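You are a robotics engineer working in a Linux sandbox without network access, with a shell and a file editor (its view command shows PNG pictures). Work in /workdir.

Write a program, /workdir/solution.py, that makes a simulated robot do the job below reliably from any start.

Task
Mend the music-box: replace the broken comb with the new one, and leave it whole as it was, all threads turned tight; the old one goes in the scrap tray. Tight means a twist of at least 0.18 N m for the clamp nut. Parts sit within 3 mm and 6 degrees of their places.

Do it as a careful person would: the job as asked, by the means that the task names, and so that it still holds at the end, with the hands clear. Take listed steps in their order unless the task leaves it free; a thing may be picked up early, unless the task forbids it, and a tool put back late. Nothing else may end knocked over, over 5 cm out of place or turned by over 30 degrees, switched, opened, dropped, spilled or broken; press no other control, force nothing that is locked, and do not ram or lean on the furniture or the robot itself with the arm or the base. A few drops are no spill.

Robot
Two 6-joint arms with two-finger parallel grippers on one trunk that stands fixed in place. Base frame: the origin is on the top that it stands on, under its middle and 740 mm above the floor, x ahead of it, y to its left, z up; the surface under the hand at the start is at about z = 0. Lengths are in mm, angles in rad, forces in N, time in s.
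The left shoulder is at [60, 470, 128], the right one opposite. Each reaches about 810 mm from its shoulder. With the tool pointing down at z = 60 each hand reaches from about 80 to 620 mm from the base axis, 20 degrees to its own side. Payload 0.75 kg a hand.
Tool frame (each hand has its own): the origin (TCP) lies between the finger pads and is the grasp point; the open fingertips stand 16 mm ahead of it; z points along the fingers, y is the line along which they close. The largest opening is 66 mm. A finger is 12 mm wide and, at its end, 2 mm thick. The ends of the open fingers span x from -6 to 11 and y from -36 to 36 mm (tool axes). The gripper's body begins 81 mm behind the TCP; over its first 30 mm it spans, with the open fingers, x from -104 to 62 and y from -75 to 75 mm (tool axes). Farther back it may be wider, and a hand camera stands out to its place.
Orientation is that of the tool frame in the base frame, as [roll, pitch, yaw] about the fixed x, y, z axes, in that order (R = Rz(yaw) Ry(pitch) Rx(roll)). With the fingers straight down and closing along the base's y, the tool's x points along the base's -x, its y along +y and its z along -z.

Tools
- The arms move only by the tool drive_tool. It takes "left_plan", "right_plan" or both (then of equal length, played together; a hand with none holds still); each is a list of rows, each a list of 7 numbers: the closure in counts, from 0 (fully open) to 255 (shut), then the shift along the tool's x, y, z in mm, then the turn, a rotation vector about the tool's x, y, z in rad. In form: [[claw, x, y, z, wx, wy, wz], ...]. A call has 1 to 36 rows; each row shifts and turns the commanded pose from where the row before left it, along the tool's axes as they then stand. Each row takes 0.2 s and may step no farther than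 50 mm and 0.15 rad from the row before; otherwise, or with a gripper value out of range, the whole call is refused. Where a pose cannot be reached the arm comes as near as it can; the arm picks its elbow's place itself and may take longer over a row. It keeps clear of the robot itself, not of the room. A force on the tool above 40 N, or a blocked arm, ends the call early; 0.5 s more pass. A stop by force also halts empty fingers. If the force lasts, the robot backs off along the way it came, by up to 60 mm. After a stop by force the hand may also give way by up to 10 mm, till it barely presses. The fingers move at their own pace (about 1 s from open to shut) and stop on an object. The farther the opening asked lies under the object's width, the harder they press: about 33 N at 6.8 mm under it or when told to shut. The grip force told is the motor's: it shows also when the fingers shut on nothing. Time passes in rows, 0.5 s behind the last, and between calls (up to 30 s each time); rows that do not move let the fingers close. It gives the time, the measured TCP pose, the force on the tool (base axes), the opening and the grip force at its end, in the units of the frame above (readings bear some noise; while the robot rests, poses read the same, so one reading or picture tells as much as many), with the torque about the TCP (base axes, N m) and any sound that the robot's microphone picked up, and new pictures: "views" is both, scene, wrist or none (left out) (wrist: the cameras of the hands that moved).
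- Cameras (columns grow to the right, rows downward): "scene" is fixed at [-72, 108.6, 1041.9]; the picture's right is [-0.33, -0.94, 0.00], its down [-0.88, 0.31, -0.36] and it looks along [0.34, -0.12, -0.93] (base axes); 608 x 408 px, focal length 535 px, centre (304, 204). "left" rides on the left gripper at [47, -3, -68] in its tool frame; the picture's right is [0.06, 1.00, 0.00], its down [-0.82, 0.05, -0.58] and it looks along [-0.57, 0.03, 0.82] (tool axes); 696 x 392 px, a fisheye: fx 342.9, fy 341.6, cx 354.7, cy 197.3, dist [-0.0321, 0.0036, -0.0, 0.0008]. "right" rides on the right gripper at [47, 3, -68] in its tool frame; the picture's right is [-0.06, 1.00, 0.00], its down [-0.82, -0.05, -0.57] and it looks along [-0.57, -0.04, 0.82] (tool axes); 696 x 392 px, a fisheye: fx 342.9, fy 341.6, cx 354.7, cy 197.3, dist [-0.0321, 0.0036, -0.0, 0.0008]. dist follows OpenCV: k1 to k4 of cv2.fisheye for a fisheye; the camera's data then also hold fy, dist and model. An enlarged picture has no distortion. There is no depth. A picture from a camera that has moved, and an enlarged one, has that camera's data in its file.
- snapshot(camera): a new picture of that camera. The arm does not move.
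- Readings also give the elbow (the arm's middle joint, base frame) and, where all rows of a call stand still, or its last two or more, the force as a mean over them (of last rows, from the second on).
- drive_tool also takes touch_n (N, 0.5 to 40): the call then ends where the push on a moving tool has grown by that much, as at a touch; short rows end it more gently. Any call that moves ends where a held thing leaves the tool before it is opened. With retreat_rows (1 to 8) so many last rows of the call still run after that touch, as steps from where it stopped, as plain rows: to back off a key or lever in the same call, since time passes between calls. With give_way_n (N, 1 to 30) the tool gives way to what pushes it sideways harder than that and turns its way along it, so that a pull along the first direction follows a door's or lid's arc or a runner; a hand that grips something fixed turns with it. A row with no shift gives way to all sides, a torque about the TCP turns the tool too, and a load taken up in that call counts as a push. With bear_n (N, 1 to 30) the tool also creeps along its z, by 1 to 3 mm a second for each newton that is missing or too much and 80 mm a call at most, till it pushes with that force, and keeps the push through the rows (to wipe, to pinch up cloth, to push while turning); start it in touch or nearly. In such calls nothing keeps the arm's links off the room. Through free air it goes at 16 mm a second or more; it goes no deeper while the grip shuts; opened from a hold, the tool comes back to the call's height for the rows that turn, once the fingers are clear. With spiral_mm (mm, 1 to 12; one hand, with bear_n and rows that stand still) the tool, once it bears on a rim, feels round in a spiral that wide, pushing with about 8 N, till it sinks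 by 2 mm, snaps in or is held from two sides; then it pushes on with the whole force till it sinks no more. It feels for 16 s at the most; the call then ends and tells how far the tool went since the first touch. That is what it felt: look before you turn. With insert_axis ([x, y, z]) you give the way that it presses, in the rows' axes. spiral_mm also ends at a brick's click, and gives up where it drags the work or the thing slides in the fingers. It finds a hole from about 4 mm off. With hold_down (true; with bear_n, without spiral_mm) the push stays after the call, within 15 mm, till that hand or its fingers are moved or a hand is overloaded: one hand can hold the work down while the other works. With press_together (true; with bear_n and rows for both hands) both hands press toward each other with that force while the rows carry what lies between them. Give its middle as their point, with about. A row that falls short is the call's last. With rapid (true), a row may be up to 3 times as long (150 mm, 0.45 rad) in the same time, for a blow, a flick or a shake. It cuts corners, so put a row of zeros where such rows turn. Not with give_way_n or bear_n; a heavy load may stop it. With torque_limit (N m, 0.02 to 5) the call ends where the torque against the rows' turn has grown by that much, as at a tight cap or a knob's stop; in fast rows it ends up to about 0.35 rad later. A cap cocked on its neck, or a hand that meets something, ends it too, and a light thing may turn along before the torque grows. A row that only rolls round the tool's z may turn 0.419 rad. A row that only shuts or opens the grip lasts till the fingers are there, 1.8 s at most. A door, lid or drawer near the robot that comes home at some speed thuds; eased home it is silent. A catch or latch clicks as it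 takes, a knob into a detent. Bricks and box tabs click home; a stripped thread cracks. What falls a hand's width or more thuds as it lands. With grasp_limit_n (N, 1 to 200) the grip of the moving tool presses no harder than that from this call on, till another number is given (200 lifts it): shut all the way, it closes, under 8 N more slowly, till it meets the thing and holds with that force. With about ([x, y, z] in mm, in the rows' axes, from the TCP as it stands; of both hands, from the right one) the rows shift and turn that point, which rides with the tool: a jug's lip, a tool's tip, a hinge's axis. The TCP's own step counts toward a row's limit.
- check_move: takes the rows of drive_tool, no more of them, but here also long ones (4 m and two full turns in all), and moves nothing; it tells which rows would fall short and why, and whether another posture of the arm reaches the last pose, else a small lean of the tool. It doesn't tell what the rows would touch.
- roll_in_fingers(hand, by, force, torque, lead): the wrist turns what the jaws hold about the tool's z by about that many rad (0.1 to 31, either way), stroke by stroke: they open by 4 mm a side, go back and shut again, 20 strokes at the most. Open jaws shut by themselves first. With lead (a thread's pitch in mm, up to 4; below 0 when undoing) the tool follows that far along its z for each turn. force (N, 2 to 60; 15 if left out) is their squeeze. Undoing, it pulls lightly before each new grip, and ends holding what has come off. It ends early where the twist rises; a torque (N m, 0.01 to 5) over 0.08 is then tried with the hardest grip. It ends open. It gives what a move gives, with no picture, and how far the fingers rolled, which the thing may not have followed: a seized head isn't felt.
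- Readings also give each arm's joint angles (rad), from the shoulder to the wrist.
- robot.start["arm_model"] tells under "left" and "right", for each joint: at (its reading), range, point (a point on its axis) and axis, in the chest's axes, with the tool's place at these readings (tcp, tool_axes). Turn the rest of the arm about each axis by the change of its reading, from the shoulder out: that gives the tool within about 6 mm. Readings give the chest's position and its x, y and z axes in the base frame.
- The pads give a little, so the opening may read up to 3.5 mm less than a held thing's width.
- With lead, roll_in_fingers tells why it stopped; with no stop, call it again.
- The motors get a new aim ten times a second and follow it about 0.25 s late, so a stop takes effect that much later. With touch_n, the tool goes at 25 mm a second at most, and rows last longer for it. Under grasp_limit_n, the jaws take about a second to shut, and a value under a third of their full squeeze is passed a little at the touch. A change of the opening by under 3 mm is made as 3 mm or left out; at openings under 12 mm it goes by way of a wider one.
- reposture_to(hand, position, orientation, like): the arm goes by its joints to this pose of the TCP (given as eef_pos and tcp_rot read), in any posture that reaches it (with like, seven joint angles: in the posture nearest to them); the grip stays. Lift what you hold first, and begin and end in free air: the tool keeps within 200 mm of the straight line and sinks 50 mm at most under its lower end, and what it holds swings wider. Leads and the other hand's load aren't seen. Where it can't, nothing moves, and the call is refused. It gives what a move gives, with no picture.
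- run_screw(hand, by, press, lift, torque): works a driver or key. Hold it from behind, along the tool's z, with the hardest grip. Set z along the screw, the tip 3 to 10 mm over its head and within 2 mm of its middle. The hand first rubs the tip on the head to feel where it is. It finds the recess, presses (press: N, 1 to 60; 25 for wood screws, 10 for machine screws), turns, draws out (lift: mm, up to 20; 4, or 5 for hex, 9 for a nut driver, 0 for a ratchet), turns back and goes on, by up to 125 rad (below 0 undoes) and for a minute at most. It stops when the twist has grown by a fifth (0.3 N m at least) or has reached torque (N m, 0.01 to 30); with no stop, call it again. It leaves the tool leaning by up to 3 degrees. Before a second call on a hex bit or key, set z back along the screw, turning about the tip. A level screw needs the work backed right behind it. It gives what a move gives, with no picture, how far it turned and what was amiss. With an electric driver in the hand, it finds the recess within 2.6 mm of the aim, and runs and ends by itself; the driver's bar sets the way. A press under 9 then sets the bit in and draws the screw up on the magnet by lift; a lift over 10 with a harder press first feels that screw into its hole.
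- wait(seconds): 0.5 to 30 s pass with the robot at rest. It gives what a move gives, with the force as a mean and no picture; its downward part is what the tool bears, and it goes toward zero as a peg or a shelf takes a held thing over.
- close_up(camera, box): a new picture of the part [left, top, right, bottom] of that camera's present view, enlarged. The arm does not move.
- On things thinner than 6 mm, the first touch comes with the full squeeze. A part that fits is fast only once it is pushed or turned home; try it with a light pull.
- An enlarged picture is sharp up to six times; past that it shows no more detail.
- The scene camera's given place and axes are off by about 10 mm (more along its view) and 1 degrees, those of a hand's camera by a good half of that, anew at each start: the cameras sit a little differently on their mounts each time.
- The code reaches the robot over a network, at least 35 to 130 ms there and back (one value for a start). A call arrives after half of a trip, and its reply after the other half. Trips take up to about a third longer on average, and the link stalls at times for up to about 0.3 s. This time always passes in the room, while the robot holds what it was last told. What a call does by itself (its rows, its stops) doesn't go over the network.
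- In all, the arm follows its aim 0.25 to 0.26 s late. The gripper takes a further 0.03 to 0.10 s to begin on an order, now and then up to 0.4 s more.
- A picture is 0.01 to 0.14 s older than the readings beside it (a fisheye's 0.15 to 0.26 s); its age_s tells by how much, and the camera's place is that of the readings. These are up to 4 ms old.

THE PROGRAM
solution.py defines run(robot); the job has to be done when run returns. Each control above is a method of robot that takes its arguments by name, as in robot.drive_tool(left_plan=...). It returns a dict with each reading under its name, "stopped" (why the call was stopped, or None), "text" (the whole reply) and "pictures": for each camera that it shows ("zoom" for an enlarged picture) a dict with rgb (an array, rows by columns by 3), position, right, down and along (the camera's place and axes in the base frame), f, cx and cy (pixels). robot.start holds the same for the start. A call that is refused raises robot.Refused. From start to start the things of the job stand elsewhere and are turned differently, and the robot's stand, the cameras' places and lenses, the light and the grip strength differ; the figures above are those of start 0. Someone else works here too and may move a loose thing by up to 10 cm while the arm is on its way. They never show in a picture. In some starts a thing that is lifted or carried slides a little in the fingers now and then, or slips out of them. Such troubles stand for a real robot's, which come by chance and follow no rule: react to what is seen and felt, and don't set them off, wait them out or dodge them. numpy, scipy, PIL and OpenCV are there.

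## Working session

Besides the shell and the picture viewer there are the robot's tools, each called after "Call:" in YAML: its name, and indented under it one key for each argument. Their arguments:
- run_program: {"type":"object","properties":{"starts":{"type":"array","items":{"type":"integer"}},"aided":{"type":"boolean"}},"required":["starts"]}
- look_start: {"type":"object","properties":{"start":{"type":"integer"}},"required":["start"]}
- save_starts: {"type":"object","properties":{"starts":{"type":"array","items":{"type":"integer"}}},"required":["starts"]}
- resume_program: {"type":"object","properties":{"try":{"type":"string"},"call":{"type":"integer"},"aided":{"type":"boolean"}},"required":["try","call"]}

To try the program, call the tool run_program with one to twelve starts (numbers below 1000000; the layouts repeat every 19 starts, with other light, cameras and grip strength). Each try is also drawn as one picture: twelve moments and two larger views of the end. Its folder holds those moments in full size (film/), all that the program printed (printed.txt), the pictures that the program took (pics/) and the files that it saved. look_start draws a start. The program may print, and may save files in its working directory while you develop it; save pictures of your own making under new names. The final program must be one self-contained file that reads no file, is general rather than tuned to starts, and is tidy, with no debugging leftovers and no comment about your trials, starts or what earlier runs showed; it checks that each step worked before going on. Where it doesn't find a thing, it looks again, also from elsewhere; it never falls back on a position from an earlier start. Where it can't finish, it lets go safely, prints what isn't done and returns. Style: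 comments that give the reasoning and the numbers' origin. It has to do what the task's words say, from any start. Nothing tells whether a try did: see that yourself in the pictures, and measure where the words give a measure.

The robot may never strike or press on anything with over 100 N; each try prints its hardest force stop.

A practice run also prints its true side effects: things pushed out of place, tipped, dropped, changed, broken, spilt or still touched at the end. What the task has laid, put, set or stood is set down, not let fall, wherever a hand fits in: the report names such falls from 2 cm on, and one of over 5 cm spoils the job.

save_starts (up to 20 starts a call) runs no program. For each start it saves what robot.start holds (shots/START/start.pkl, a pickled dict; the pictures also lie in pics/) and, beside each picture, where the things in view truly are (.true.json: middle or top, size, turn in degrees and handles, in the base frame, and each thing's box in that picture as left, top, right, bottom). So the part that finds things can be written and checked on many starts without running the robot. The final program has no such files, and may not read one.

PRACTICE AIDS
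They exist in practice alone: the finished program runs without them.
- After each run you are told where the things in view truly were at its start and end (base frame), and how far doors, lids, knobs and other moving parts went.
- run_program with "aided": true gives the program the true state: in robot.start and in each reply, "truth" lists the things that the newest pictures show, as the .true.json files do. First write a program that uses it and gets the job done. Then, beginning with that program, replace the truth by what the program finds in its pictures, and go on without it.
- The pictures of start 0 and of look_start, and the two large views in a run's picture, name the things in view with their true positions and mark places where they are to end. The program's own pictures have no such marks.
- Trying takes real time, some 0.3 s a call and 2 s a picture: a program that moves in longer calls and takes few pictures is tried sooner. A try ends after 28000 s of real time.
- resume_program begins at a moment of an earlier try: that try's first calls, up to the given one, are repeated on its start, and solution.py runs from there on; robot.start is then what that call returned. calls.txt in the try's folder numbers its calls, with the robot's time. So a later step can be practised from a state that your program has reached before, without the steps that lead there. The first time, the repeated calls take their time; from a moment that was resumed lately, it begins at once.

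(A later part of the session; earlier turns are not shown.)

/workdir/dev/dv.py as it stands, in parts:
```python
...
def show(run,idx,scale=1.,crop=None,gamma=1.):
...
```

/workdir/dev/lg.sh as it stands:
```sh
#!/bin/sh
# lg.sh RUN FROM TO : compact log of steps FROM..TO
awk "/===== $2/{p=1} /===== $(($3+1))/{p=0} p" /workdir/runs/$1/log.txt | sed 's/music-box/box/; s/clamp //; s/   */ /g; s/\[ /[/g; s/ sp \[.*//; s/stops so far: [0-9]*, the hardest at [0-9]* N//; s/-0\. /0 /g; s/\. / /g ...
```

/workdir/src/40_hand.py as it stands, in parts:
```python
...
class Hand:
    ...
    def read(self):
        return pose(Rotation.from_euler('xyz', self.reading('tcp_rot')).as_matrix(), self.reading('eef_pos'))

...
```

Call:
run_program:
  starts: [0,1,2,3,4,5,6,13,15,17]
  aided: true

```text
start 0: the program ran to its end; ended at 871 s after 526 calls; force stops 0; side effects: none; picture: runs/027_start0/film.png
truly, at the start (base frame, mm): musical box middle [203.0, -20.0, 40.0], turned -65.0 degrees; new comb middle [418.0, -257.0, 5.0], turned -79.0 degrees; clamp bar middle [170.0, -35.0, 56.0], turned -65.0 degrees; clamp nut middle [153.0, 3.0, 67.0], turned -65.0 degrees; clamp nut middle [188.0, -73.0, 67.0], turned -65.0 degrees; broken comb middle [190.0, -26.0, 47.0], turned -65.0 degrees; scrap tray inside top [280.0, 303.0, 4.0], turned -104.0 degrees; scrap tray middle [280.0, 303.0, 13.0], turned -104.0 degrees; leaflet middle [610.0, 67.0, 133.0], turned -81.0 degrees
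truly, at the end (base frame, mm): musical box middle [203.0, -20.0, 40.0], turned -65.0 degrees; new comb middle [189.0, -26.0, 47.0], turned -65.0 degrees; clamp bar middle [170.0, -36.0, 56.0], turned -65.0 degrees; clamp nut middle [153.0, 3.0, 67.0], turned 74.0 degrees; clamp nut middle [188.0, -73.0, 67.0], turned -123.0 degrees; broken comb middle [288.0, 294.0, 9.0], turned -104.0 degrees; scrap tray inside top [280.0, 303.0, 4.0], turned -104.0 degrees; scrap tray middle [280.0, 303.0, 13.0], turned -104.0 degrees
[8@523] DONE

start 1: the program ran to its end; ended at 656 s after 452 calls; force stops 1, the hardest at 40 N; side effects: none; picture: runs/027_start1/film.png
truly, at the start (base frame, mm): musical box middle [298.0, 88.0, 40.0], turned -119.0 degrees; new comb middle [210.0, -271.0, 5.0], turned -101.0 degrees; clamp bar middle [267.0, 105.0, 56.0], turned -119.0 degrees; clamp nut middle [287.0, 142.0, 67.0], turned -119.0 degrees; clamp nut middle [246.0, 69.0, 67.0], turned -119.0 degrees; broken comb middle [285.0, 95.0, 47.0], turned -119.0 degrees; scrap tray inside top [307.0, 392.0, 4.0], turned -76.0 degrees; scrap tray middle [307.0, 392.0, 13.0], turned -76.0 degrees; leaflet middle [583.0, 95.0, 133.0], turned -93.0 degrees
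truly, at the end (base frame, mm): musical box middle [298.0, 88.0, 40.0], turned -119.0 degrees; new comb middle [253.0, -69.0, 16.0], turned -29.0 degrees; clamp bar middle [175.0, 157.0, 4.0], turned -119.0 degrees; clamp nut middle [314.0, 188.0, 33.0], turned -46.0 degrees; clamp nut middle [219.0, 23.0, 33.0], turned -21.0 degrees; broken comb middle [314.0, 386.0, 9.0], turned -75.0 degrees; scrap tray inside top [304.0, 392.0, 4.0], turned -75.0 degrees; leaflet middle [583.0, 95.0, 133.0], turned -93.0 degrees
[5@290] Trouble: the music-box is out of the right hand's reach.
[5@332] Trouble: the left arm was stopped on its way.
[5@333] Trouble: the new comb has slipped out of the left hand.
[5@376] Trouble: the left hand does not get to the new comb.
[5@414] Trouble: the left hand does not get to the new comb.
[5@451] Trouble: the left hand does not get to the new comb.
[5@451] GAVE UP

start 2: the program ran to its end; ended at 1079 s after 731 calls; force stops 0; side effects: none; picture: runs/027_start2/film.png
truly, at the start (base frame, mm): musical box middle [208.0, 96.0, 40.0], turned -88.0 degrees; new comb middle [278.0, -145.0, 5.0], turned -20.0 degrees; clamp bar middle [172.0, 95.0, 56.0], turned -88.0 degrees; clamp nut middle [170.0, 137.0, 67.0], turned -88.0 degrees; clamp nut middle [173.0, 53.0, 67.0], turned -88.0 degrees; broken comb middle [193.0, 96.0, 47.0], turned -88.0 degrees; scrap tray inside top [311.0, 406.0, 4.0], turned -73.0 degrees; leaflet middle [508.0, 12.0, 133.0], turned -92.0 degrees; scrap tray middle [311.0, 406.0, 13.0], turned -73.0 degrees
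truly, at the end (base frame, mm): musical box middle [197.0, 111.0, 40.0], turned -87.0 degrees; new comb middle [182.0, 111.0, 47.0], turned -87.0 degrees; clamp bar middle [136.0, -157.0, 4.0], turned -89.0 degrees; clamp nut middle [-60.0, 212.0, 7.0], turned 97.0 degrees; clamp nut middle [179.0, 2.0, 33.0], turned 36.0 degrees; broken comb middle [327.0, 405.0, 9.0], turned -74.0 degrees; scrap tray inside top [311.0, 406.0, 4.0], turned -73.0 degrees; scrap tray middle [311.0, 406.0, 13.0], turned -73.0 degrees
[4@234] Trouble: the broken comb has slipped out of the left hand.
[4@308] Trouble: the left hand does not get to the broken comb.
[4@327] Trouble: the left arm was stopped on its way.
[4@367] Trouble: the broken comb does not hang well in the fingers.
[4@400] Trouble: the broken comb has slipped out of the left hand.
[5@528] Trouble: the music-box is out of the right hand's reach.
[5@576] Trouble: the music-box is out of the right hand's reach.
[5@636] Trouble: the new comb has slipped out of the right hand.
[5@677] Trouble: the new comb has slipped out of the left hand.
[5@678] Trouble: the left arm was stopped on its way.
[6@726] Trouble: there is no room to put the clamp bar down.
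[6@728] Trouble: there is no room to put the clamp bar down.
[6@730] Trouble: there is no room to put the clamp bar down.
[6@730] Trouble: there is no room to put the clamp bar down.
[6@730] Trouble: there is no room to put the clamp bar down.
[6@730] Trouble: there is no room to put the clamp bar down.
[6@730] GAVE UP

start 3: the program ran to its end; ended at 898 s after 588 calls; force stops 0; side effects: none; picture: runs/027_start3/film.png
truly, at the start (base frame, mm): musical box middle [234.0, -164.0, 40.0], turned -76.0 degrees; new comb middle [270.0, -414.0, 5.0], turned 144.0 degrees; clamp bar middle [200.0, -173.0, 56.0], turned -76.0 degrees; clamp nut middle [189.0, -132.0, 67.0], turned -76.0 degrees; clamp nut middle [210.0, -214.0, 67.0], turned -76.0 degrees; broken comb middle [220.0, -168.0, 47.0], turned -76.0 degrees; scrap tray inside top [211.0, 210.0, 4.0], turned -58.0 degrees; leaflet middle [495.0, -82.0, 133.0], turned -88.0 degrees; scrap tray middle [211.0, 210.0, 13.0], turned -58.0 degrees
truly, at the end (base frame, mm): musical box middle [233.0, -166.0, 40.0], turned -75.0 degrees; new comb middle [218.0, -171.0, 47.0], turned -75.0 degrees; clamp bar middle [199.0, -175.0, 56.0], turned -75.0 degrees; clamp nut middle [187.0, -135.0, 67.0], turned -99.0 degrees; clamp nut middle [209.0, -216.0, 67.0], turned -57.0 degrees; broken comb middle [210.0, 200.0, 9.0], turned 121.0 degrees; scrap tray inside top [211.0, 210.0, 4.0], turned -58.0 degrees; scrap tray middle [211.0, 210.0, 13.0], turned -58.0 degrees; leaflet middle [495.0, -82.0, 133.0], turned -88.0 degrees
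[5@302] Trouble: the jaws shut to 0.0 mm on the new comb.
[8@585] DONE

start 4: the program ran to its end; ended at 828 s after 511 calls; force stops 0; side effects: none; picture: runs/027_start4/film.png
truly, at the start (base frame, mm): musical box middle [291.0, -99.0, 40.0], turned -101.0 degrees; new comb middle [295.0, -357.0, 5.0], turned -132.0 degrees; clamp bar middle [256.0, -92.0, 56.0], turned -101.0 degrees; clamp nut middle [264.0, -51.0, 67.0], turned -101.0 degrees; clamp nut middle [248.0, -133.0, 67.0], turned -101.0 degrees; broken comb middle [277.0, -96.0, 47.0], turned -101.0 degrees; scrap tray inside top [253.0, 237.0, 4.0], turned -122.0 degrees; leaflet middle [547.0, -94.0, 133.0], turned -88.0 degrees; scrap tray middle [253.0, 237.0, 13.0], turned -122.0 degrees
truly, at the end (base frame, mm): musical box middle [291.0, -99.0, 40.0], turned -101.0 degrees; new comb middle [277.0, -97.0, 47.0], turned -102.0 degrees; clamp bar middle [255.0, -93.0, 56.0], turned -101.0 degrees; clamp nut middle [264.0, -51.0, 67.0], turned -157.0 degrees; clamp nut middle [248.0, -133.0, 67.0], turned -130.0 degrees; broken comb middle [258.0, 247.0, 9.0], turned 60.0 degrees; scrap tray inside top [256.0, 234.0, 4.0], turned -120.0 degrees; scrap tray middle [256.0, 234.0, 13.0], turned -120.0 degrees
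[8@508] DONE

start 5: the program ran to its end; ended at 165 s after 102 calls; force stops 8, the hardest at 47 N; side effects: mbox nut is still touched; picture: runs/027_start5/film.png
truly, at the start (base frame, mm): musical box middle [268.0, -22.0, 40.0], turned -75.0 degrees; new comb middle [413.0, -294.0, 5.0], turned -124.0 degrees; clamp bar middle [234.0, -31.0, 56.0], turned -75.0 degrees; clamp nut middle [223.0, 9.0, 67.0], turned -75.0 degrees; clamp nut middle [245.0, -72.0, 67.0], turned -75.0 degrees; broken comb middle [254.0, -25.0, 47.0], turned -75.0 degrees; scrap tray inside top [208.0, 303.0, 4.0], turned -80.0 degrees; leaflet middle [560.0, 23.0, 133.0], turned -100.0 degrees; scrap tray middle [208.0, 303.0, 13.0], turned -80.0 degrees
truly, at the end (base frame, mm): musical box middle [268.0, -20.0, 40.0], turned -75.0 degrees; new comb middle [413.0, -294.0, 5.0], turned -124.0 degrees; clamp bar middle [233.0, -30.0, 56.0], turned -75.0 degrees; clamp nut middle [215.0, 94.0, 33.0], turned 67.0 degrees; clamp nut middle [244.0, -70.0, 67.0], turned -75.0 degrees; broken comb middle [253.0, -24.0, 47.0], turned -75.0 degrees; scrap tray inside top [208.0, 303.0, 4.0], turned -80.0 degrees; scrap tray middle [208.0, 303.0, 13.0], turned -80.0 degrees; leaflet middle [560.0, 23.0, 133.0], turned -100.0 degrees
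[1@94] Trouble: the music-box is out of the left hand's reach.
[1@95] Trouble: the left arm was stopped on its way.
[1@96] Trouble: the left arm was stopped on its way.
[1@97] Trouble: the left arm was stopped on its way.
[1@98] Trouble: the left arm was stopped on its way.
[1@99] Trouble: the left arm was stopped on its way.
[1@99] GAVE UP
[1@100] Trouble: the left arm was stopped on its way.
[1@101] Trouble: the left arm was stopped on its way.
[1@102] Trouble: the left arm was stopped on its way.

start 6: the program ran to its end; ended at 1126 s after 750 calls; force stops 0; side effects: none; picture: runs/027_start6/film.png
truly, at the start (base frame, mm): musical box middle [290.0, -92.0, 40.0], turned -68.0 degrees; new comb middle [386.0, -351.0, 5.0], turned 5.0 degrees; clamp bar middle [256.0, -105.0, 56.0], turned -68.0 degrees; clamp nut middle [241.0, -66.0, 67.0], turned -68.0 degrees; clamp nut middle [272.0, -145.0, 67.0], turned -68.0 degrees; broken comb middle [276.0, -98.0, 47.0], turned -68.0 degrees; scrap tray inside top [187.0, 234.0, 4.0], turned -121.0 degrees; leaflet middle [546.0, -46.0, 133.0], turned -90.0 degrees; scrap tray middle [187.0, 234.0, 13.0], turned -121.0 degrees
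truly, at the end (base frame, mm): musical box middle [287.0, -94.0, 40.0], turned -69.0 degrees; new comb middle [273.0, -101.0, 47.0], turned -69.0 degrees; clamp bar middle [255.0, -108.0, 56.0], turned -68.0 degrees; clamp nut middle [283.0, -52.0, 64.0], turned -164.0 degrees; clamp nut middle [269.0, -147.0, 67.0], turned -106.0 degrees; broken comb middle [190.0, 222.0, 9.0], turned -120.0 degrees; scrap tray inside top [185.0, 236.0, 4.0], turned -120.0 degrees; scrap tray middle [185.0, 236.0, 13.0], turned -120.0 degrees
[8@487] Trouble: the jaws shut to 13.6 mm on the left nut.
[8@505] Trouble: the left nut is not where it was.
[8@566] Trouble: the left nut is nowhere to be seen.
[8@627] Trouble: the left nut is nowhere to be seen.
[8@688] Trouble: the left nut is nowhere to be seen.
[8@749] Trouble: the left nut is nowhere to be seen.
[8@749] GAVE UP

start 13: the program ran to its end; ended at 1075 s after 651 calls; force stops 2, the hardest at 40 N; side effects: none; picture: runs/027_start13/film.png
truly, at the start (base frame, mm): musical box middle [230.0, -31.0, 40.0], turned -130.0 degrees; new comb middle [440.0, -271.0, 5.0], turned -174.0 degrees; clamp bar middle [203.0, -8.0, 56.0], turned -130.0 degrees; clamp nut middle [230.0, 24.0, 67.0], turned -130.0 degrees; clamp nut middle [175.0, -40.0, 67.0], turned -130.0 degrees; broken comb middle [219.0, -22.0, 47.0], turned -130.0 degrees; scrap tray inside top [263.0, 297.0, 4.0], turned -121.0 degrees; scrap tray middle [263.0, 297.0, 13.0], turned -121.0 degrees; leaflet middle [618.0, 72.0, 133.0], turned -93.0 degrees
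truly, at the end (base frame, mm): musical box middle [229.0, -33.0, 40.0], turned -131.0 degrees; new comb middle [218.0, -24.0, 47.0], turned -131.0 degrees; clamp bar middle [202.0, -10.0, 56.0], turned -130.0 degrees; clamp nut middle [230.0, 22.0, 67.0], turned -57.0 degrees; clamp nut middle [175.0, -42.0, 67.0], turned 91.0 degrees; broken comb middle [265.0, 308.0, 9.0], turned 59.0 degrees; scrap tray inside top [263.0, 297.0, 4.0], turned -121.0 degrees; scrap tray middle [263.0, 297.0, 13.0], turned -121.0 degrees
[2@134] Trouble: the fingers have come off the right nut.
[8@550] Trouble: the left nut does not go onto the studs.
[8@648] DONE

start 15: the program ran to its end; ended at 1002 s after 609 calls; force stops 0; side effects: none; picture: runs/027_start15/film.png
truly, at the start (base frame, mm): musical box middle [225.0, -82.0, 40.0], turned -131.0 degrees; new comb middle [259.0, -342.0, 5.0], turned 16.0 degrees; clamp bar middle [198.0, -58.0, 56.0], turned -131.0 degrees; clamp nut middle [225.0, -26.0, 67.0], turned -131.0 degrees; clamp nut middle [170.0, -90.0, 67.0], turned -131.0 degrees; broken comb middle [214.0, -72.0, 47.0], turned -131.0 degrees; scrap tray inside top [374.0, 297.0, 4.0], turned -77.0 degrees; leaflet middle [570.0, -115.0, 133.0], turned -87.0 degrees; scrap tray middle [374.0, 297.0, 13.0], turned -77.0 degrees
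truly, at the end (base frame, mm): musical box middle [224.0, -83.0, 40.0], turned -130.0 degrees; new comb middle [212.0, -73.0, 47.0], turned -131.0 degrees; clamp bar middle [197.0, -59.0, 56.0], turned -130.0 degrees; clamp nut middle [224.0, -28.0, 67.0], turned 127.0 degrees; clamp nut middle [169.0, -91.0, 67.0], turned 172.0 degrees; broken comb middle [369.0, 305.0, 9.0], turned 102.0 degrees; scrap tray inside top [374.0, 297.0, 4.0], turned -77.0 degrees; scrap tray middle [374.0, 297.0, 13.0], turned -77.0 degrees; leaflet middle [570.0, -115.0, 133.0], turned -87.0 degrees
[8@606] DONE

start 17: the program ran to its end; ended at 1223 s after 813 calls; force stops 0; side effects: none; picture: runs/027_start17/film.png
truly, at the start (base frame, mm): musical box middle [247.0, -10.0, 40.0], turned -89.0 degrees; new comb middle [246.0, -274.0, 5.0], turned 30.0 degrees; clamp bar middle [211.0, -10.0, 56.0], turned -89.0 degrees; clamp nut middle [210.0, 32.0, 67.0], turned -89.0 degrees; clamp nut middle [212.0, -52.0, 67.0], turned -89.0 degrees; broken comb middle [232.0, -10.0, 47.0], turned -89.0 degrees; scrap tray inside top [195.0, 287.0, 4.0], turned -118.0 degrees; leaflet middle [481.0, -50.0, 133.0], turned -91.0 degrees; scrap tray middle [195.0, 287.0, 13.0], turned -118.0 degrees
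truly, at the end (base frame, mm): musical box middle [246.0, -11.0, 40.0], turned -89.0 degrees; new comb middle [232.0, -11.0, 47.0], turned -88.0 degrees; clamp bar middle [210.0, -12.0, 56.0], turned -88.0 degrees; clamp nut middle [211.0, -54.0, 67.0], turned -113.0 degrees; broken comb middle [195.0, 298.0, 9.0], turned 62.0 degrees; scrap tray inside top [195.0, 287.0, 4.0], turned -118.0 degrees; scrap tray middle [195.0, 287.0, 13.0], turned -118.0 degrees
[5@290] Trouble: the new comb has slipped out of the right hand.
[8@550] Trouble: the fingers have come off the left nut.
[8@568] Trouble: the left nut is not where it was.
[8@629] Trouble: the left nut is nowhere to be seen.
[8@690] Trouble: the left nut is nowhere to be seen.
[8@751] Trouble: the left nut is nowhere to be seen.
[8@812] Trouble: the left nut is nowhere to be seen.
[8@812] GAVE UP
```

```bash
cd /workdir; dev/lg.sh 027_start5 1 1 | tail -45
```

```text
 #10 t=57 part l left nut 0.75 n=53 [0 -0.1 0.3 0 0 0 ]
 down left nut [-0.14 0.24 -0.72 -0.19 0.11 0.23] F [0.7 -0.4 4.2] T [0.33 0.06 0.02] z 81.2
 regrip left nut [0.32 -0.06 1.58] F [-2.5 6 0.2] T [-0.23 -0.12 -0.01] z 78.9
 stroke left nut [4.59 0.73 23.9 ] F [3.3 -9.3 6.6] T [0.34 0.12 -0.04] z 79.3
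 regrip left nut [0.32 -0.96 1.91] F [-4.5 11.9 -1.2] T [-0.26 -0.15 -0.01] z 79.3
 stroke left nut [4.58 1.46 24.2 ] F [-0.3 1.5 1.9] T [-0.35 -0.08 -0.04] z 80.0
 regrip left nut [-0.08 -0.36 2.54] F [1.6 -4.6 1.3] T [0.15 0.11 0.03] z 79.4
 stroke left nut [4.59 2.19 23.7 ] F [-3.9 9.1 -1.6] T [-0.11 0.16 0.01] z 84.1
 regrip left nut [-0.48 1.34 -2.43] F [-1.9 6.3 -2.1] T [-0.17 -0.08 -0.04] z 85.1
 stroke left nut [4.59 2.92 23.7 ] F [-2 8.5 0.3] T [0.16 0.3 0 ] z 85.9
 regrip left nut [-0.28 1.24 -2.4 ] F [-0.8 3.5 -0.7] T [-0.09 -0.11 0.04] z 85.8
 stroke left nut [4.59 3.65 24.2 ] F [-1.9 9.4 -3.6] T [0.01 0.13 -0.05] z 86.3
 regrip left nut [0.12 1.54 -2.47] F [-1 2.3 -1.4] T [-0.04 -0.13 -0.02] z 86.6
 stroke left nut [4.59 4.38 24.2 ] F [-0.5 0.1 -2.1] T [0.21 0.17 -0.04] z 87.0
 regrip left nut [-0.28 1.94 -3.44] F [1.3 -4.1 2.7] T [0.27 0.11 0.05] z 88.3
 stroke left nut [4.59 5.11 23.7 ] F [6 -19.3 0.1] T [0.4 0.19 -0.04] z 86.1
 regrip left nut [0.42 -1.76 -1.41] F [1.9 -5.1 -4.2] T [-0.28 -0.19 -0.06] z 87.0
 stroke left nut [4.59 5.84 23.7 ] F [1.9 -3.9 -2.3] T [-0.26 -0.14 -0.04] z 88.2
 regrip left nut [0.72 -2.26 -4.38] F [1.9 -4.6 -3.8] T [0.04 0.07 0.01] z 90.7
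 stroke left nut [4.6 6.57 22.1 ] F [-2.6 7.2 -1.4] T [0.03 0.12 -0.02] z 91.1
 pull box [0.7] F [-3.3 7.8 -3.1] T [-0.33 -0.05 0.02] z 91.8
 pull box [2.6] F [-2 6.7 -4.2] T [-0.34 -0.05 0.02] z 93.7
 pull box [4.8] F [-1.6 6 -4.3] T [-0.35 -0.03 0.01] z 95.9
 #11 t=146 held l left nut 0.62 n=44 [6.2 0.1 -1 0.2 0.3 0 ] gap 22.1
 #11 t=146 see l box 0.86 n=314 d [1.2 0 -0.2 0 0 0.4] tcp [-92.7 -35.9 102.7]
 #12 t=151 held l left nut 0.56 n=40 [5.9 0.1 -0.6 0.1 0.3 0 ] gap 22.1
 #12 t=151 see l box 0.64 n=65 d [268.5 130.1 25.8 0.7 0.1 -179.7] tcp [173.3 89.2 94.6]
!!!! Trouble: the box is out of the left hand's reach.
 [95 drive_tool] stopped in row 6 (left hand): the force on the tool passed its limit at 46 N (the readings are from after the stop); CP is now the measured one
!!!! Trouble: the left arm was stopped on its way.
 [96 drive_tool] stopped in row 3 (left hand): the force on the tool passed its limit at 45 N (the readings are from after the stop); CP is now the measured one
!!!! Trouble: the left arm was stopped on its way.
 [97 drive_tool] stopped in row 3 (left hand): the force on the tool passed its limit at 45 N (the readings are from after the stop); CP is now the measured one
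!!!! Trouble: the left arm was stopped on its way.
 [98 drive_tool] stopped in row 3 (left hand): the force on the tool passed its limit at 47 N (the readings are from after the stop); CP is now the measured one
!!!! Trouble: the left arm was stopped on its way.
 [99 drive_tool] stopped in row 3 (left hand): the force on the tool passed its limit at 46 N (the readings are from after the stop); CP is now the measured one
!!!! Trouble: the left arm was stopped on its way.
!!!! GAVE UP
 [100 drive_tool] stopped in row 3 (left hand): the force on the tool passed its limit at 43 N (the readings are from after the stop); CP is now the measured on
!!!! Trouble: the left arm was stopped on its way.
 [101 drive_tool] stopped in row 3 (left hand): the force on the tool passed its limit at 45 N (the readings are from after the stop); CP is now the measured on
!!!! Trouble: the left arm was stopped on its way.
 [102 drive_tool] stopped in row 3 (left hand): the force on the tool passed its limit at 42 N (the readings are from after the stop); CP is now the measured on
!!!! Trouble: the left arm was stopped on its way.
```

View /workdir/runs/027_start5/film.png

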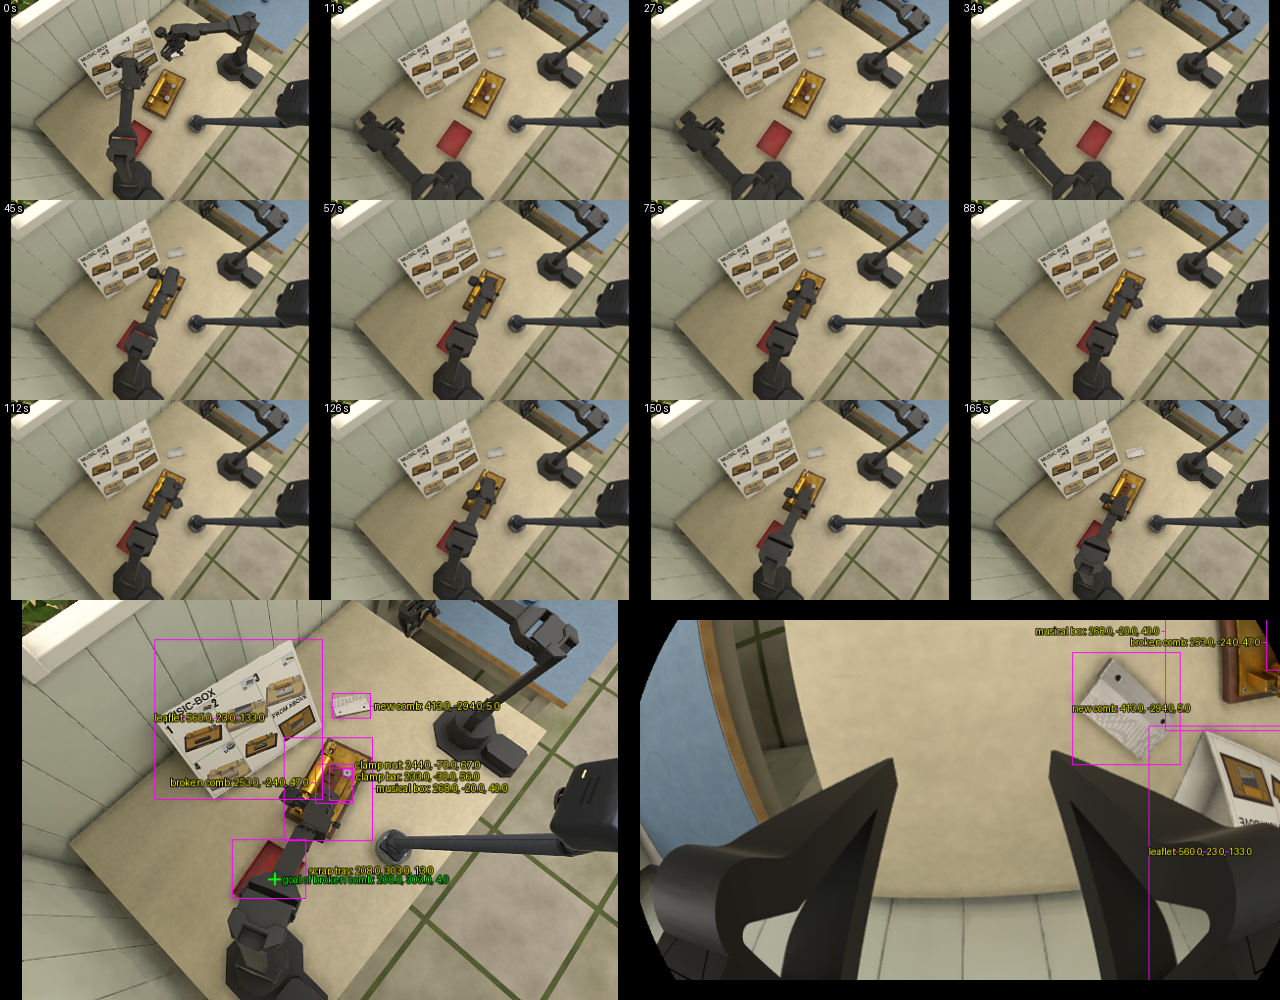

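```bash
cd /workdir && dev/lg.sh 027_start6 8 8 | head -60; echo; dev/lg.sh 027_start17 8 8 | head -50
```

```text
===== 8 tighten the left nut
 #89 t=749 see r box 0.76 n=379 d [-1.8 0.9 -1.1 0.4 -0.1 -1.1] tcp [-97.4 -38.4 207.2]
 #89 t=749 part r left nut 0.81 n=57 [-54.6 -1.7 -33.8 0 0 0.5]
 #90 t=752 see r box 0.65 n=266 d [1.1 0 -0.3 -0.2 0 0.8] tcp [-97.4 -33.7 96.5]
 #90 t=752 part r left nut 0.75 n=53 [-54.6 -1.7 -33.8 0 0 0.5]
 #91 t=757 see r box 0.55 n=150 d [0.4 -0.3 0.5 -0.7 -0.4 0.2] tcp [-96.6 -38.7 61.8]
 #91 t=757 part r left nut 0.68 n=48 [-54.6 -1.6 -33.8 0 0 0.5]
 down left nut [1 0.39 -0.8 0.12 0.77 -0.12] F [0.9 1.2 4.6] T [-0.25 0.13 -0.02] z 47.5
 #92 t=763 held r left nut 0.62 n=44 [0.6 0 0.9 0.1 -0.1 0 ] gap 23.4
 #93 t=768 held r left nut 0.67 n=48 [2 0.4 -1.7 1.2 1.7 0 ] gap 23.4
 #94 t=775 held r left nut 0.63 n=46 [1.8 0.3 -1.5 1.1 1.9 0 ] gap 23.4
 #94 t=775 see r box 0.74 n=261 d [-0.4 0 -0.3 0.7 0.3 -0.2] tcp [-44.7 -36.6 115.3]
 holes left nut [-2.59 1.78 33.31] F [5.3 13.8 0.1] T [-0.16 0.14 -0.02] z 115.3
 #95 t=779 held r left nut 0.60 n=43 [1.2 -0.1 -1.2 -1.5 5.8 -0.1] gap 23.4
 #95 t=779 see r box 0.76 n=265 d [0.2 0 0.5 0 0 0.1] tcp [-42.4 -36.2 105.4]
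 holes left nut [0.13 2.88 23.92] F [0.6 0.3 3.6] T [-0.17 0.2 -0.02] z 105.4
 #96 t=784 held r left nut 0.53 n=38 [1.3 -0.1 -1.5 -1.5 6 -0.1] gap 23.4
 #96 t=784 see r box 0.73 n=201 d [0.1 -0.7 -0.6 0.3 -0.1 0.2] tcp [-42 -38.6 91.5]
 holes left nut [-0.07 -1.13 9.53] F [-2.7 -3.1 1.1] T [0.02 -0.06 0 ] z 91.5
 #97 t=788 held r left nut 0.57 n=41 [1.2 -0.2 -1.3 -1.5 5.9 -0.1] gap 23.4
 #97 t=788 see r box 0.75 n=219 d [-0.2 0 0.3 -0.2 0 0 ] tcp [-42.6 -36.9 93.6]
 holes left nut [-0.81 0.33 11.86] F [1.2 1.5 2.2] T [-0.16 -0.02 0.04] z 93.6
 [480 drive_tool] stopped in row 9 (right hand): TOUCH; CP now lies on the row's line, as far along as the tool got
 #98 t=792 held r left nut 0.60 n=43 [1.4 -0.1 -1.6 -1.3 5.8 -0.1] gap 23.4
 #98 t=792 see r box 0.72 n=192 d [0.3 0.3 -0.3 0 0 0 ] tcp [-41.1 -38.1 89 ]
 holes left nut [0.77 -0.9 6.89] F [-1.9 -3 -1 ] T [0.26 -0.01 -0.07] z 89.0
 stroke left nut [-1.51 5.76 23.4 ] F [-2 -3 -0.9] T [-0.05 -0.14 0.07] z 89.5
 regrip left nut [0.84 2.44 -3.38] F [-4 -8 -1.8] T [0.26 -0.12 -0.02] z 89.6
!!!! Trouble: the jaws shut to 13.6 mm on the left nut.
 #99 t=813 see r box 0.70 n=277 d [-0.3 0.7 0.7 0 0.2 -0.3] tcp [-41.1 -34.2 124.2]
 #99 t=813 part r left nut 0.08 n=9 [0 0 4.8 0 0 0 ]
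 #100 t=816 see r box 0.69 n=295 d [-1.1 1.8 0.2 -0.8 -0.2 -0.3] tcp [-45.6 -58.2 193.7]
 #100 t=816 part r left nut 0.03 n=5 [0 0 5.9 0 0 0 ]
 #101 t=819 see r box 0.72 n=311 d [-0.1 -2.3 -0.9 0.7 0.2 -0.4] tcp [-104.4 -39.2 207.5]
 #101 t=819 part r left nut 0.04 n=6 [0 0.1 12.5 0 0 0 ]
 #102 t=822 see r box 0.52 n=231 d [1.5 2.2 1.6 -0.2 -0.2 0.5] tcp [21.1 -82.5 197.5]
 #102 t=822 part r left nut 0.12 n=10 [0 0 3.2 0 0 0 ]
 #103 t=826 see r box 0.53 n=158 d [-1.6 1.1 -1.6 -0.3 -0.2 -0.1] tcp [-64.1 -117.7 202.6]
 #103 t=826 part r left nut 0.02 n=4 [0 0 10 0 0 0.]
!!!! Trouble: the left nut is not where it was.
 #104 t=829 see r box 0.72 n=307 d [0.8 0.8 1.3 -0.4 0.3 -0.1] tcp [-40.9 -61.7 200.4]
 #104 t=829 fallen r left nut 0.29 n=22 [310.2 -37 -2.4 -6 3.8 -67.6]
 #105 t=832 see r box 0.76 n=329 d [-0.7 -3.8 -1.3 1 0 -0.2] tcp [-108.5 -35.2 200.1]
 #105 t=832 fallen r left nut 0.27 n=19 [335.6 -130.8 68 -0.5 1.9 -67.8]
 #106 t=836 see r box 0.65 n=262 d [1.6 2.3 1 0.1 -0.1 0.4] tcp [21.8 -87.6 196.9]
 #106 t=836 fallen r left nut 0.32 n=21 [332.7 -156.3 67.4 -0.9 4.1 -67.8]
 #107 t=840 see r box 0.56 n=163 d [0 1.2 -0.7 -0.6 0 -0.1] tcp [-59.4 -118.7 202.4]
 #107 t=840 fallen r left nut 0.37 n=28 [296.8 -49.8 44.2 3.1 -2.6 -67.7]
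 #108 t=849 see l left nut 0.11 n=9 d [7 5.2 -6 1.5 -2 0.1] tcp [95.3 80.6 189.3]
 #109 t=852 see l left nut 0.13 n=10 d [-6.2 -7.1 -5.5 -1.9 1.7 0.1] tcp [-76.6 -99.9 190.6]
 #110 t=855 see l left nut 0.15 n=12 d [-1 3.5 -2.8 0.9 0.5 0.6] tcp [-111.3 42.1 194.2]
 #111 t=861 see r left nut 0.00 n=0 d [0 0 0 0 0 0.] tcp [-19.1 -9.4 203.2]
 #112 t=865 see r left nut 0.00 n=0 d [0 0 0 0 0 0.] tcp [-27.2 -5.3 197.4]
 #113 t=868 see r left nut 0.07 n=5 d [-13.3 -10.6 -4.2 -2.2 2.7 0.3] tcp [-22.3 -28.4 195.3]
 #114 t=872 see r left nut 0.00 n=0 d [0 0 0 0 0 0.] tcp [-22.1 -15.7 198.4]
 #115 t=875 see r left nut 0.00 n=0 d [0 0 0 0 0 0.] tcp [-11.9 -23.5 198.3]
 #116 t=879 see r left nut 0.00 n=0 d [0 0 0 0 0 0.] tcp [-15.3 -18.6 200.6]
 #117 t=886 see l left nut 0.00 n=0 d [0 0 0 0 0 0.] tcp [-10.5 24.4 200.5]
 #118 t=890 see l left nut 0.00 n=0 d [0 0 0 0 0 0.] tcp [-16.4 19.5 196.2]
 #119 t=894 see l left nut 0.00 n=0 d [0 0 0 0 0 0.] tcp [-12.8 18.4 197.5]

===== 8 tighten the left nut
 #103 t=822 see l box 0.87 n=419 d [3.6 -8.2 -0.3 -0.1 -0.4 2.1] tcp [-93.2 -47.6 201.2]
 #103 t=822 part l left nut 0.81 n=57 [-54.4 -2.7 -33.8 0 0 -0.1]
 #104 t=826 see l box 0.86 n=263 d [-0.5 0.4 -0.4 0 -0.2 0.4] tcp [-96.6 -36.4 90.8]
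 #104 t=826 part l left nut 0.72 n=51 [-54.6 -2.7 -33.8 0 0 -0.1]
 #105 t=830 see l box 0.75 n=171 d [-0.1 0 0.2 0.4 0 0 ] tcp [-96.1 -37.4 60.4]
 #105 t=830 part l left nut 0.65 n=46 [-54.5 -2.9 -33.8 0 0 -0.1]
 down left nut [-1.46 -0.75 0.21 0.21 -0.56 -0.16] F [2 -1.6 5.2] T [0.26 0.02 -0.07] z 46.5
 #106 t=835 held l left nut 0.65 n=47 [-0.8 0 1.8 0.2 0 0 ] gap 24.1
 #107 t=839 held l left nut 0.58 n=43 [-0.8 0.1 1.7 0.2 -0.1 0 ] gap 24.1
 #108 t=846 held l left nut 0.59 n=43 [-1.1 0 2.1 0 0.4 0 ] gap 24.1
 #108 t=846 see l box 0.89 n=291 d [0.2 -0.6 0.1 -0.3 0.1 -0.2] tcp [-37.8 -37.7 118 ]
 holes left nut [4.65 -2.5 39.57] F [-4 13.5 -4.1] T [-0.25 -0.04 0 ] z 118.0
 #109 t=850 held l left nut 0.43 n=33 [-0.7 0.1 1.7 0.3 0 0 ] gap 23.8
 #109 t=850 see l box 0.88 n=251 d [-0.2 -0.1 0 0.1 0 0 ] tcp [-40.9 -35.8 92.9]
 holes left nut [1.12 -0.58 14.16] F [-1.7 6.3 0.7] T [-0.19 0 -0.05] z 92.9
 #110 t=854 held l left nut 0.61 n=45 [-0.9 -0.6 2.1 -4.6 0.5 0 ] gap 23.8
 #110 t=854 see l box 0.87 n=243 d [0 0.4 0 -0.1 0 0 ] tcp [-40.7 -34.3 90.8]
 holes left nut [2.23 0.92 12.41] F [2.3 -5.7 2.3] T [0.27 0.06 -0.04] z 90.8
 #111 t=859 held l left nut 0.58 n=43 [-0.9 -0.6 1.9 -4.6 0.7 0 ] gap 23.8
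 #111 t=859 see l box 0.89 n=232 d [0.1 -0.5 -0.2 0 0 0 ] tcp [-40.2 -35.5 91.7]
 holes left nut [1.57 -0.25 13.16] F [-1.3 3.6 1.4] T [0.1 0.13 -0.01] z 91.7
 #112 t=863 held l left nut 0.61 n=45 [-0.9 -0.7 1.9 -4.7 0.5 0 ] gap 23.8
 #112 t=863 see l box 0.87 n=209 d [-0.1 0.1 -0.2 0 0 0 ] tcp [-42.1 -36.3 91.7]
 holes left nut [-0.62 -1.15 13.16] F [0.6 -1.4 2.3] T [0.16 0.11 0 ] z 91.7
 #113 t=867 held l left nut 0.57 n=42 [-0.9 -0.6 2 -4.7 0.5 0 ] gap 23.8
 #113 t=867 see l box 0.86 n=213 d [0.2 0.1 -0.2 -0.2 0 -0.1] tcp [-41 -34.6 89.8]
 holes left nut [0.49 0.45 11.31] F [1.9 -4.5 2.6] T [0.25 0.17 0.06] z 89.8
 [539 drive_tool] stopped in row 9 (left hand): TOUCH; CP now lies on the row's line, as far along as the tool got
 #114 t=871 held l left nut 0.57 n=41 [-2.2 -0.6 3.4 -4.5 0.5 0 ] gap 24.1
 #114 t=871 see l box 0.83 n=184 d [-0.2 -0.2 0 0 0 0 ] tcp [-41.4 -34.7 85.3]
 holes left nut [0.05 -0.94 8.2 ] F [2 -4.6 1.5] T [0.26 0.09 0.02] z 85.3
 [542 drive_tool] the left tool went since the first touch: [0.6, -0.1, -0.3]
 #115 t=890 held l left nut 0.54 n=39 [-1.6 -0.6 2.3 -4.5 0.4 0 ] gap 23.8
 #115 t=890 see l box 0.84 n=186 d [-0.2 0.4 0.2 0 0.1 0.1] tcp [-40.6 -33.9 84.3]
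 holes left nut [0.89 0.26 6.08] F [-11.2 25.4 10.5] T [-0.23 -0.1 -0.02] z 84.3
 stroke left nut [-3.5 5.44 24.1 ] F [-6.1 7.4 13.5] T [0.32 0.21 0.07] z 80.2
 regrip left nut [-4.87 5.35 7.74] F [-3.2 -0.2 4.3] T [0.28 0.11 -0.03] z 78.2
 stroke left nut [-4.58 4.71 0 ] F [0.6 0.5 -1.3] T [-0.26 -0.09 0.01] z 82.0
!!!! Trouble: the fingers have come off the left nut.
 #116 t=922 see l box 0.74 n=278 d [-1.2 -0.3 0.4 0.1 -0.1 -0.3] tcp [-43.1 -34.9 121.2]
 #116 t=922 part l left nut 0.05 n=7 [0 0.2 15.7 0 0 0 ]
 #117 t=924 see l box 0.77 n=310 d [0.2 3.4 0.7 -1.4 0.1 -0.2] tcp [-41.8 -60 192.7]
 #117 t=924 part l left nut 0.09 n=10 [0 0.1 8.8 0 0 0 ]
 #118 t=927 see l box 0.74 n=313 d [-0.4 0.5 -0.2 0 -0.1 0 ] tcp [-111.5 -59.2 203.7]
 #118 t=927 part l left nut 0.07 n=8 [0 0 5.3 0 0 0 ]
 #119 t=930 see l box 0.81 n=324 d [0.8 -0.1 0.1 0 0.2 -0.3] tcp [27.5 -62.3 204.9]
 #119 t=930 part l left nut 0.09 n=10 [0 0 5.4 0 0 0 ]
 #120 t=933 see l box 0.62 n=205 d [-0.4 -2.1 0 0.4 -0.3 0.3] tcp [-43.6 -100.5 195 ]
 #120 t=933 part l left nut 0.10 n=11 [0.2 0.1 14.5 0 0 0 ]
```

```bash
cd /workdir && cat dev/mont.py; cat > /tmp/a.py <<'E'
exec(open('dev/dv.py').read())
c=(230,90,480,330)
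ims=show('027_start6',[92,94,95,98],2,c,.7)+show('027_start17',[108,110,114,115],2,c,.7)
cv2.imwrite('/tmp/m0.png',np.vstack([np.hstack(ims[:4]),np.hstack(ims[4:])]))
E
python /tmp/a.py
```

```text
import cv2,numpy as np,sys
def mont(fs,out='/tmp/m0.png',cols=2,scale=1.0,label=True):
    ims=[]
    for f in fs:
        im=cv2.imread(f) if isinstance(f,str) else f
        if scale!=1: im=cv2.resize(im,None,fx=scale,fy=scale,interpolation=cv2.INTER_AREA if scale<1 else cv2.INTER_CUBIC)
        if label and isinstance(f,str):
            cv2.putText(im,f.split('/')[-1][:-4] if '/pics/' not in f else f.split('/')[-3]+'/'+f.split('/')[-1][:-4],(4,14),0,0.45,(255,0,255),1)
        ims.append(im)
    h=max(i.shape[0] for i in ims);w=max(i.shape[1] for i in ims)
    rows=(len(ims)+cols-1)//cols
    M=np.zeros((rows*h,cols*w,3),np.uint8)
    for k,i in enumerate(ims): M[k//cols*h:k//cols*h+i.shape[0],k%cols*w:k%cols*w+i.shape[1]]=i
    cv2.imwrite(out,M)
if __name__=='__main__':
    mont(sys.argv[3:],cols=int(sys.argv[1]),scale=float(sys.argv[2]))
```

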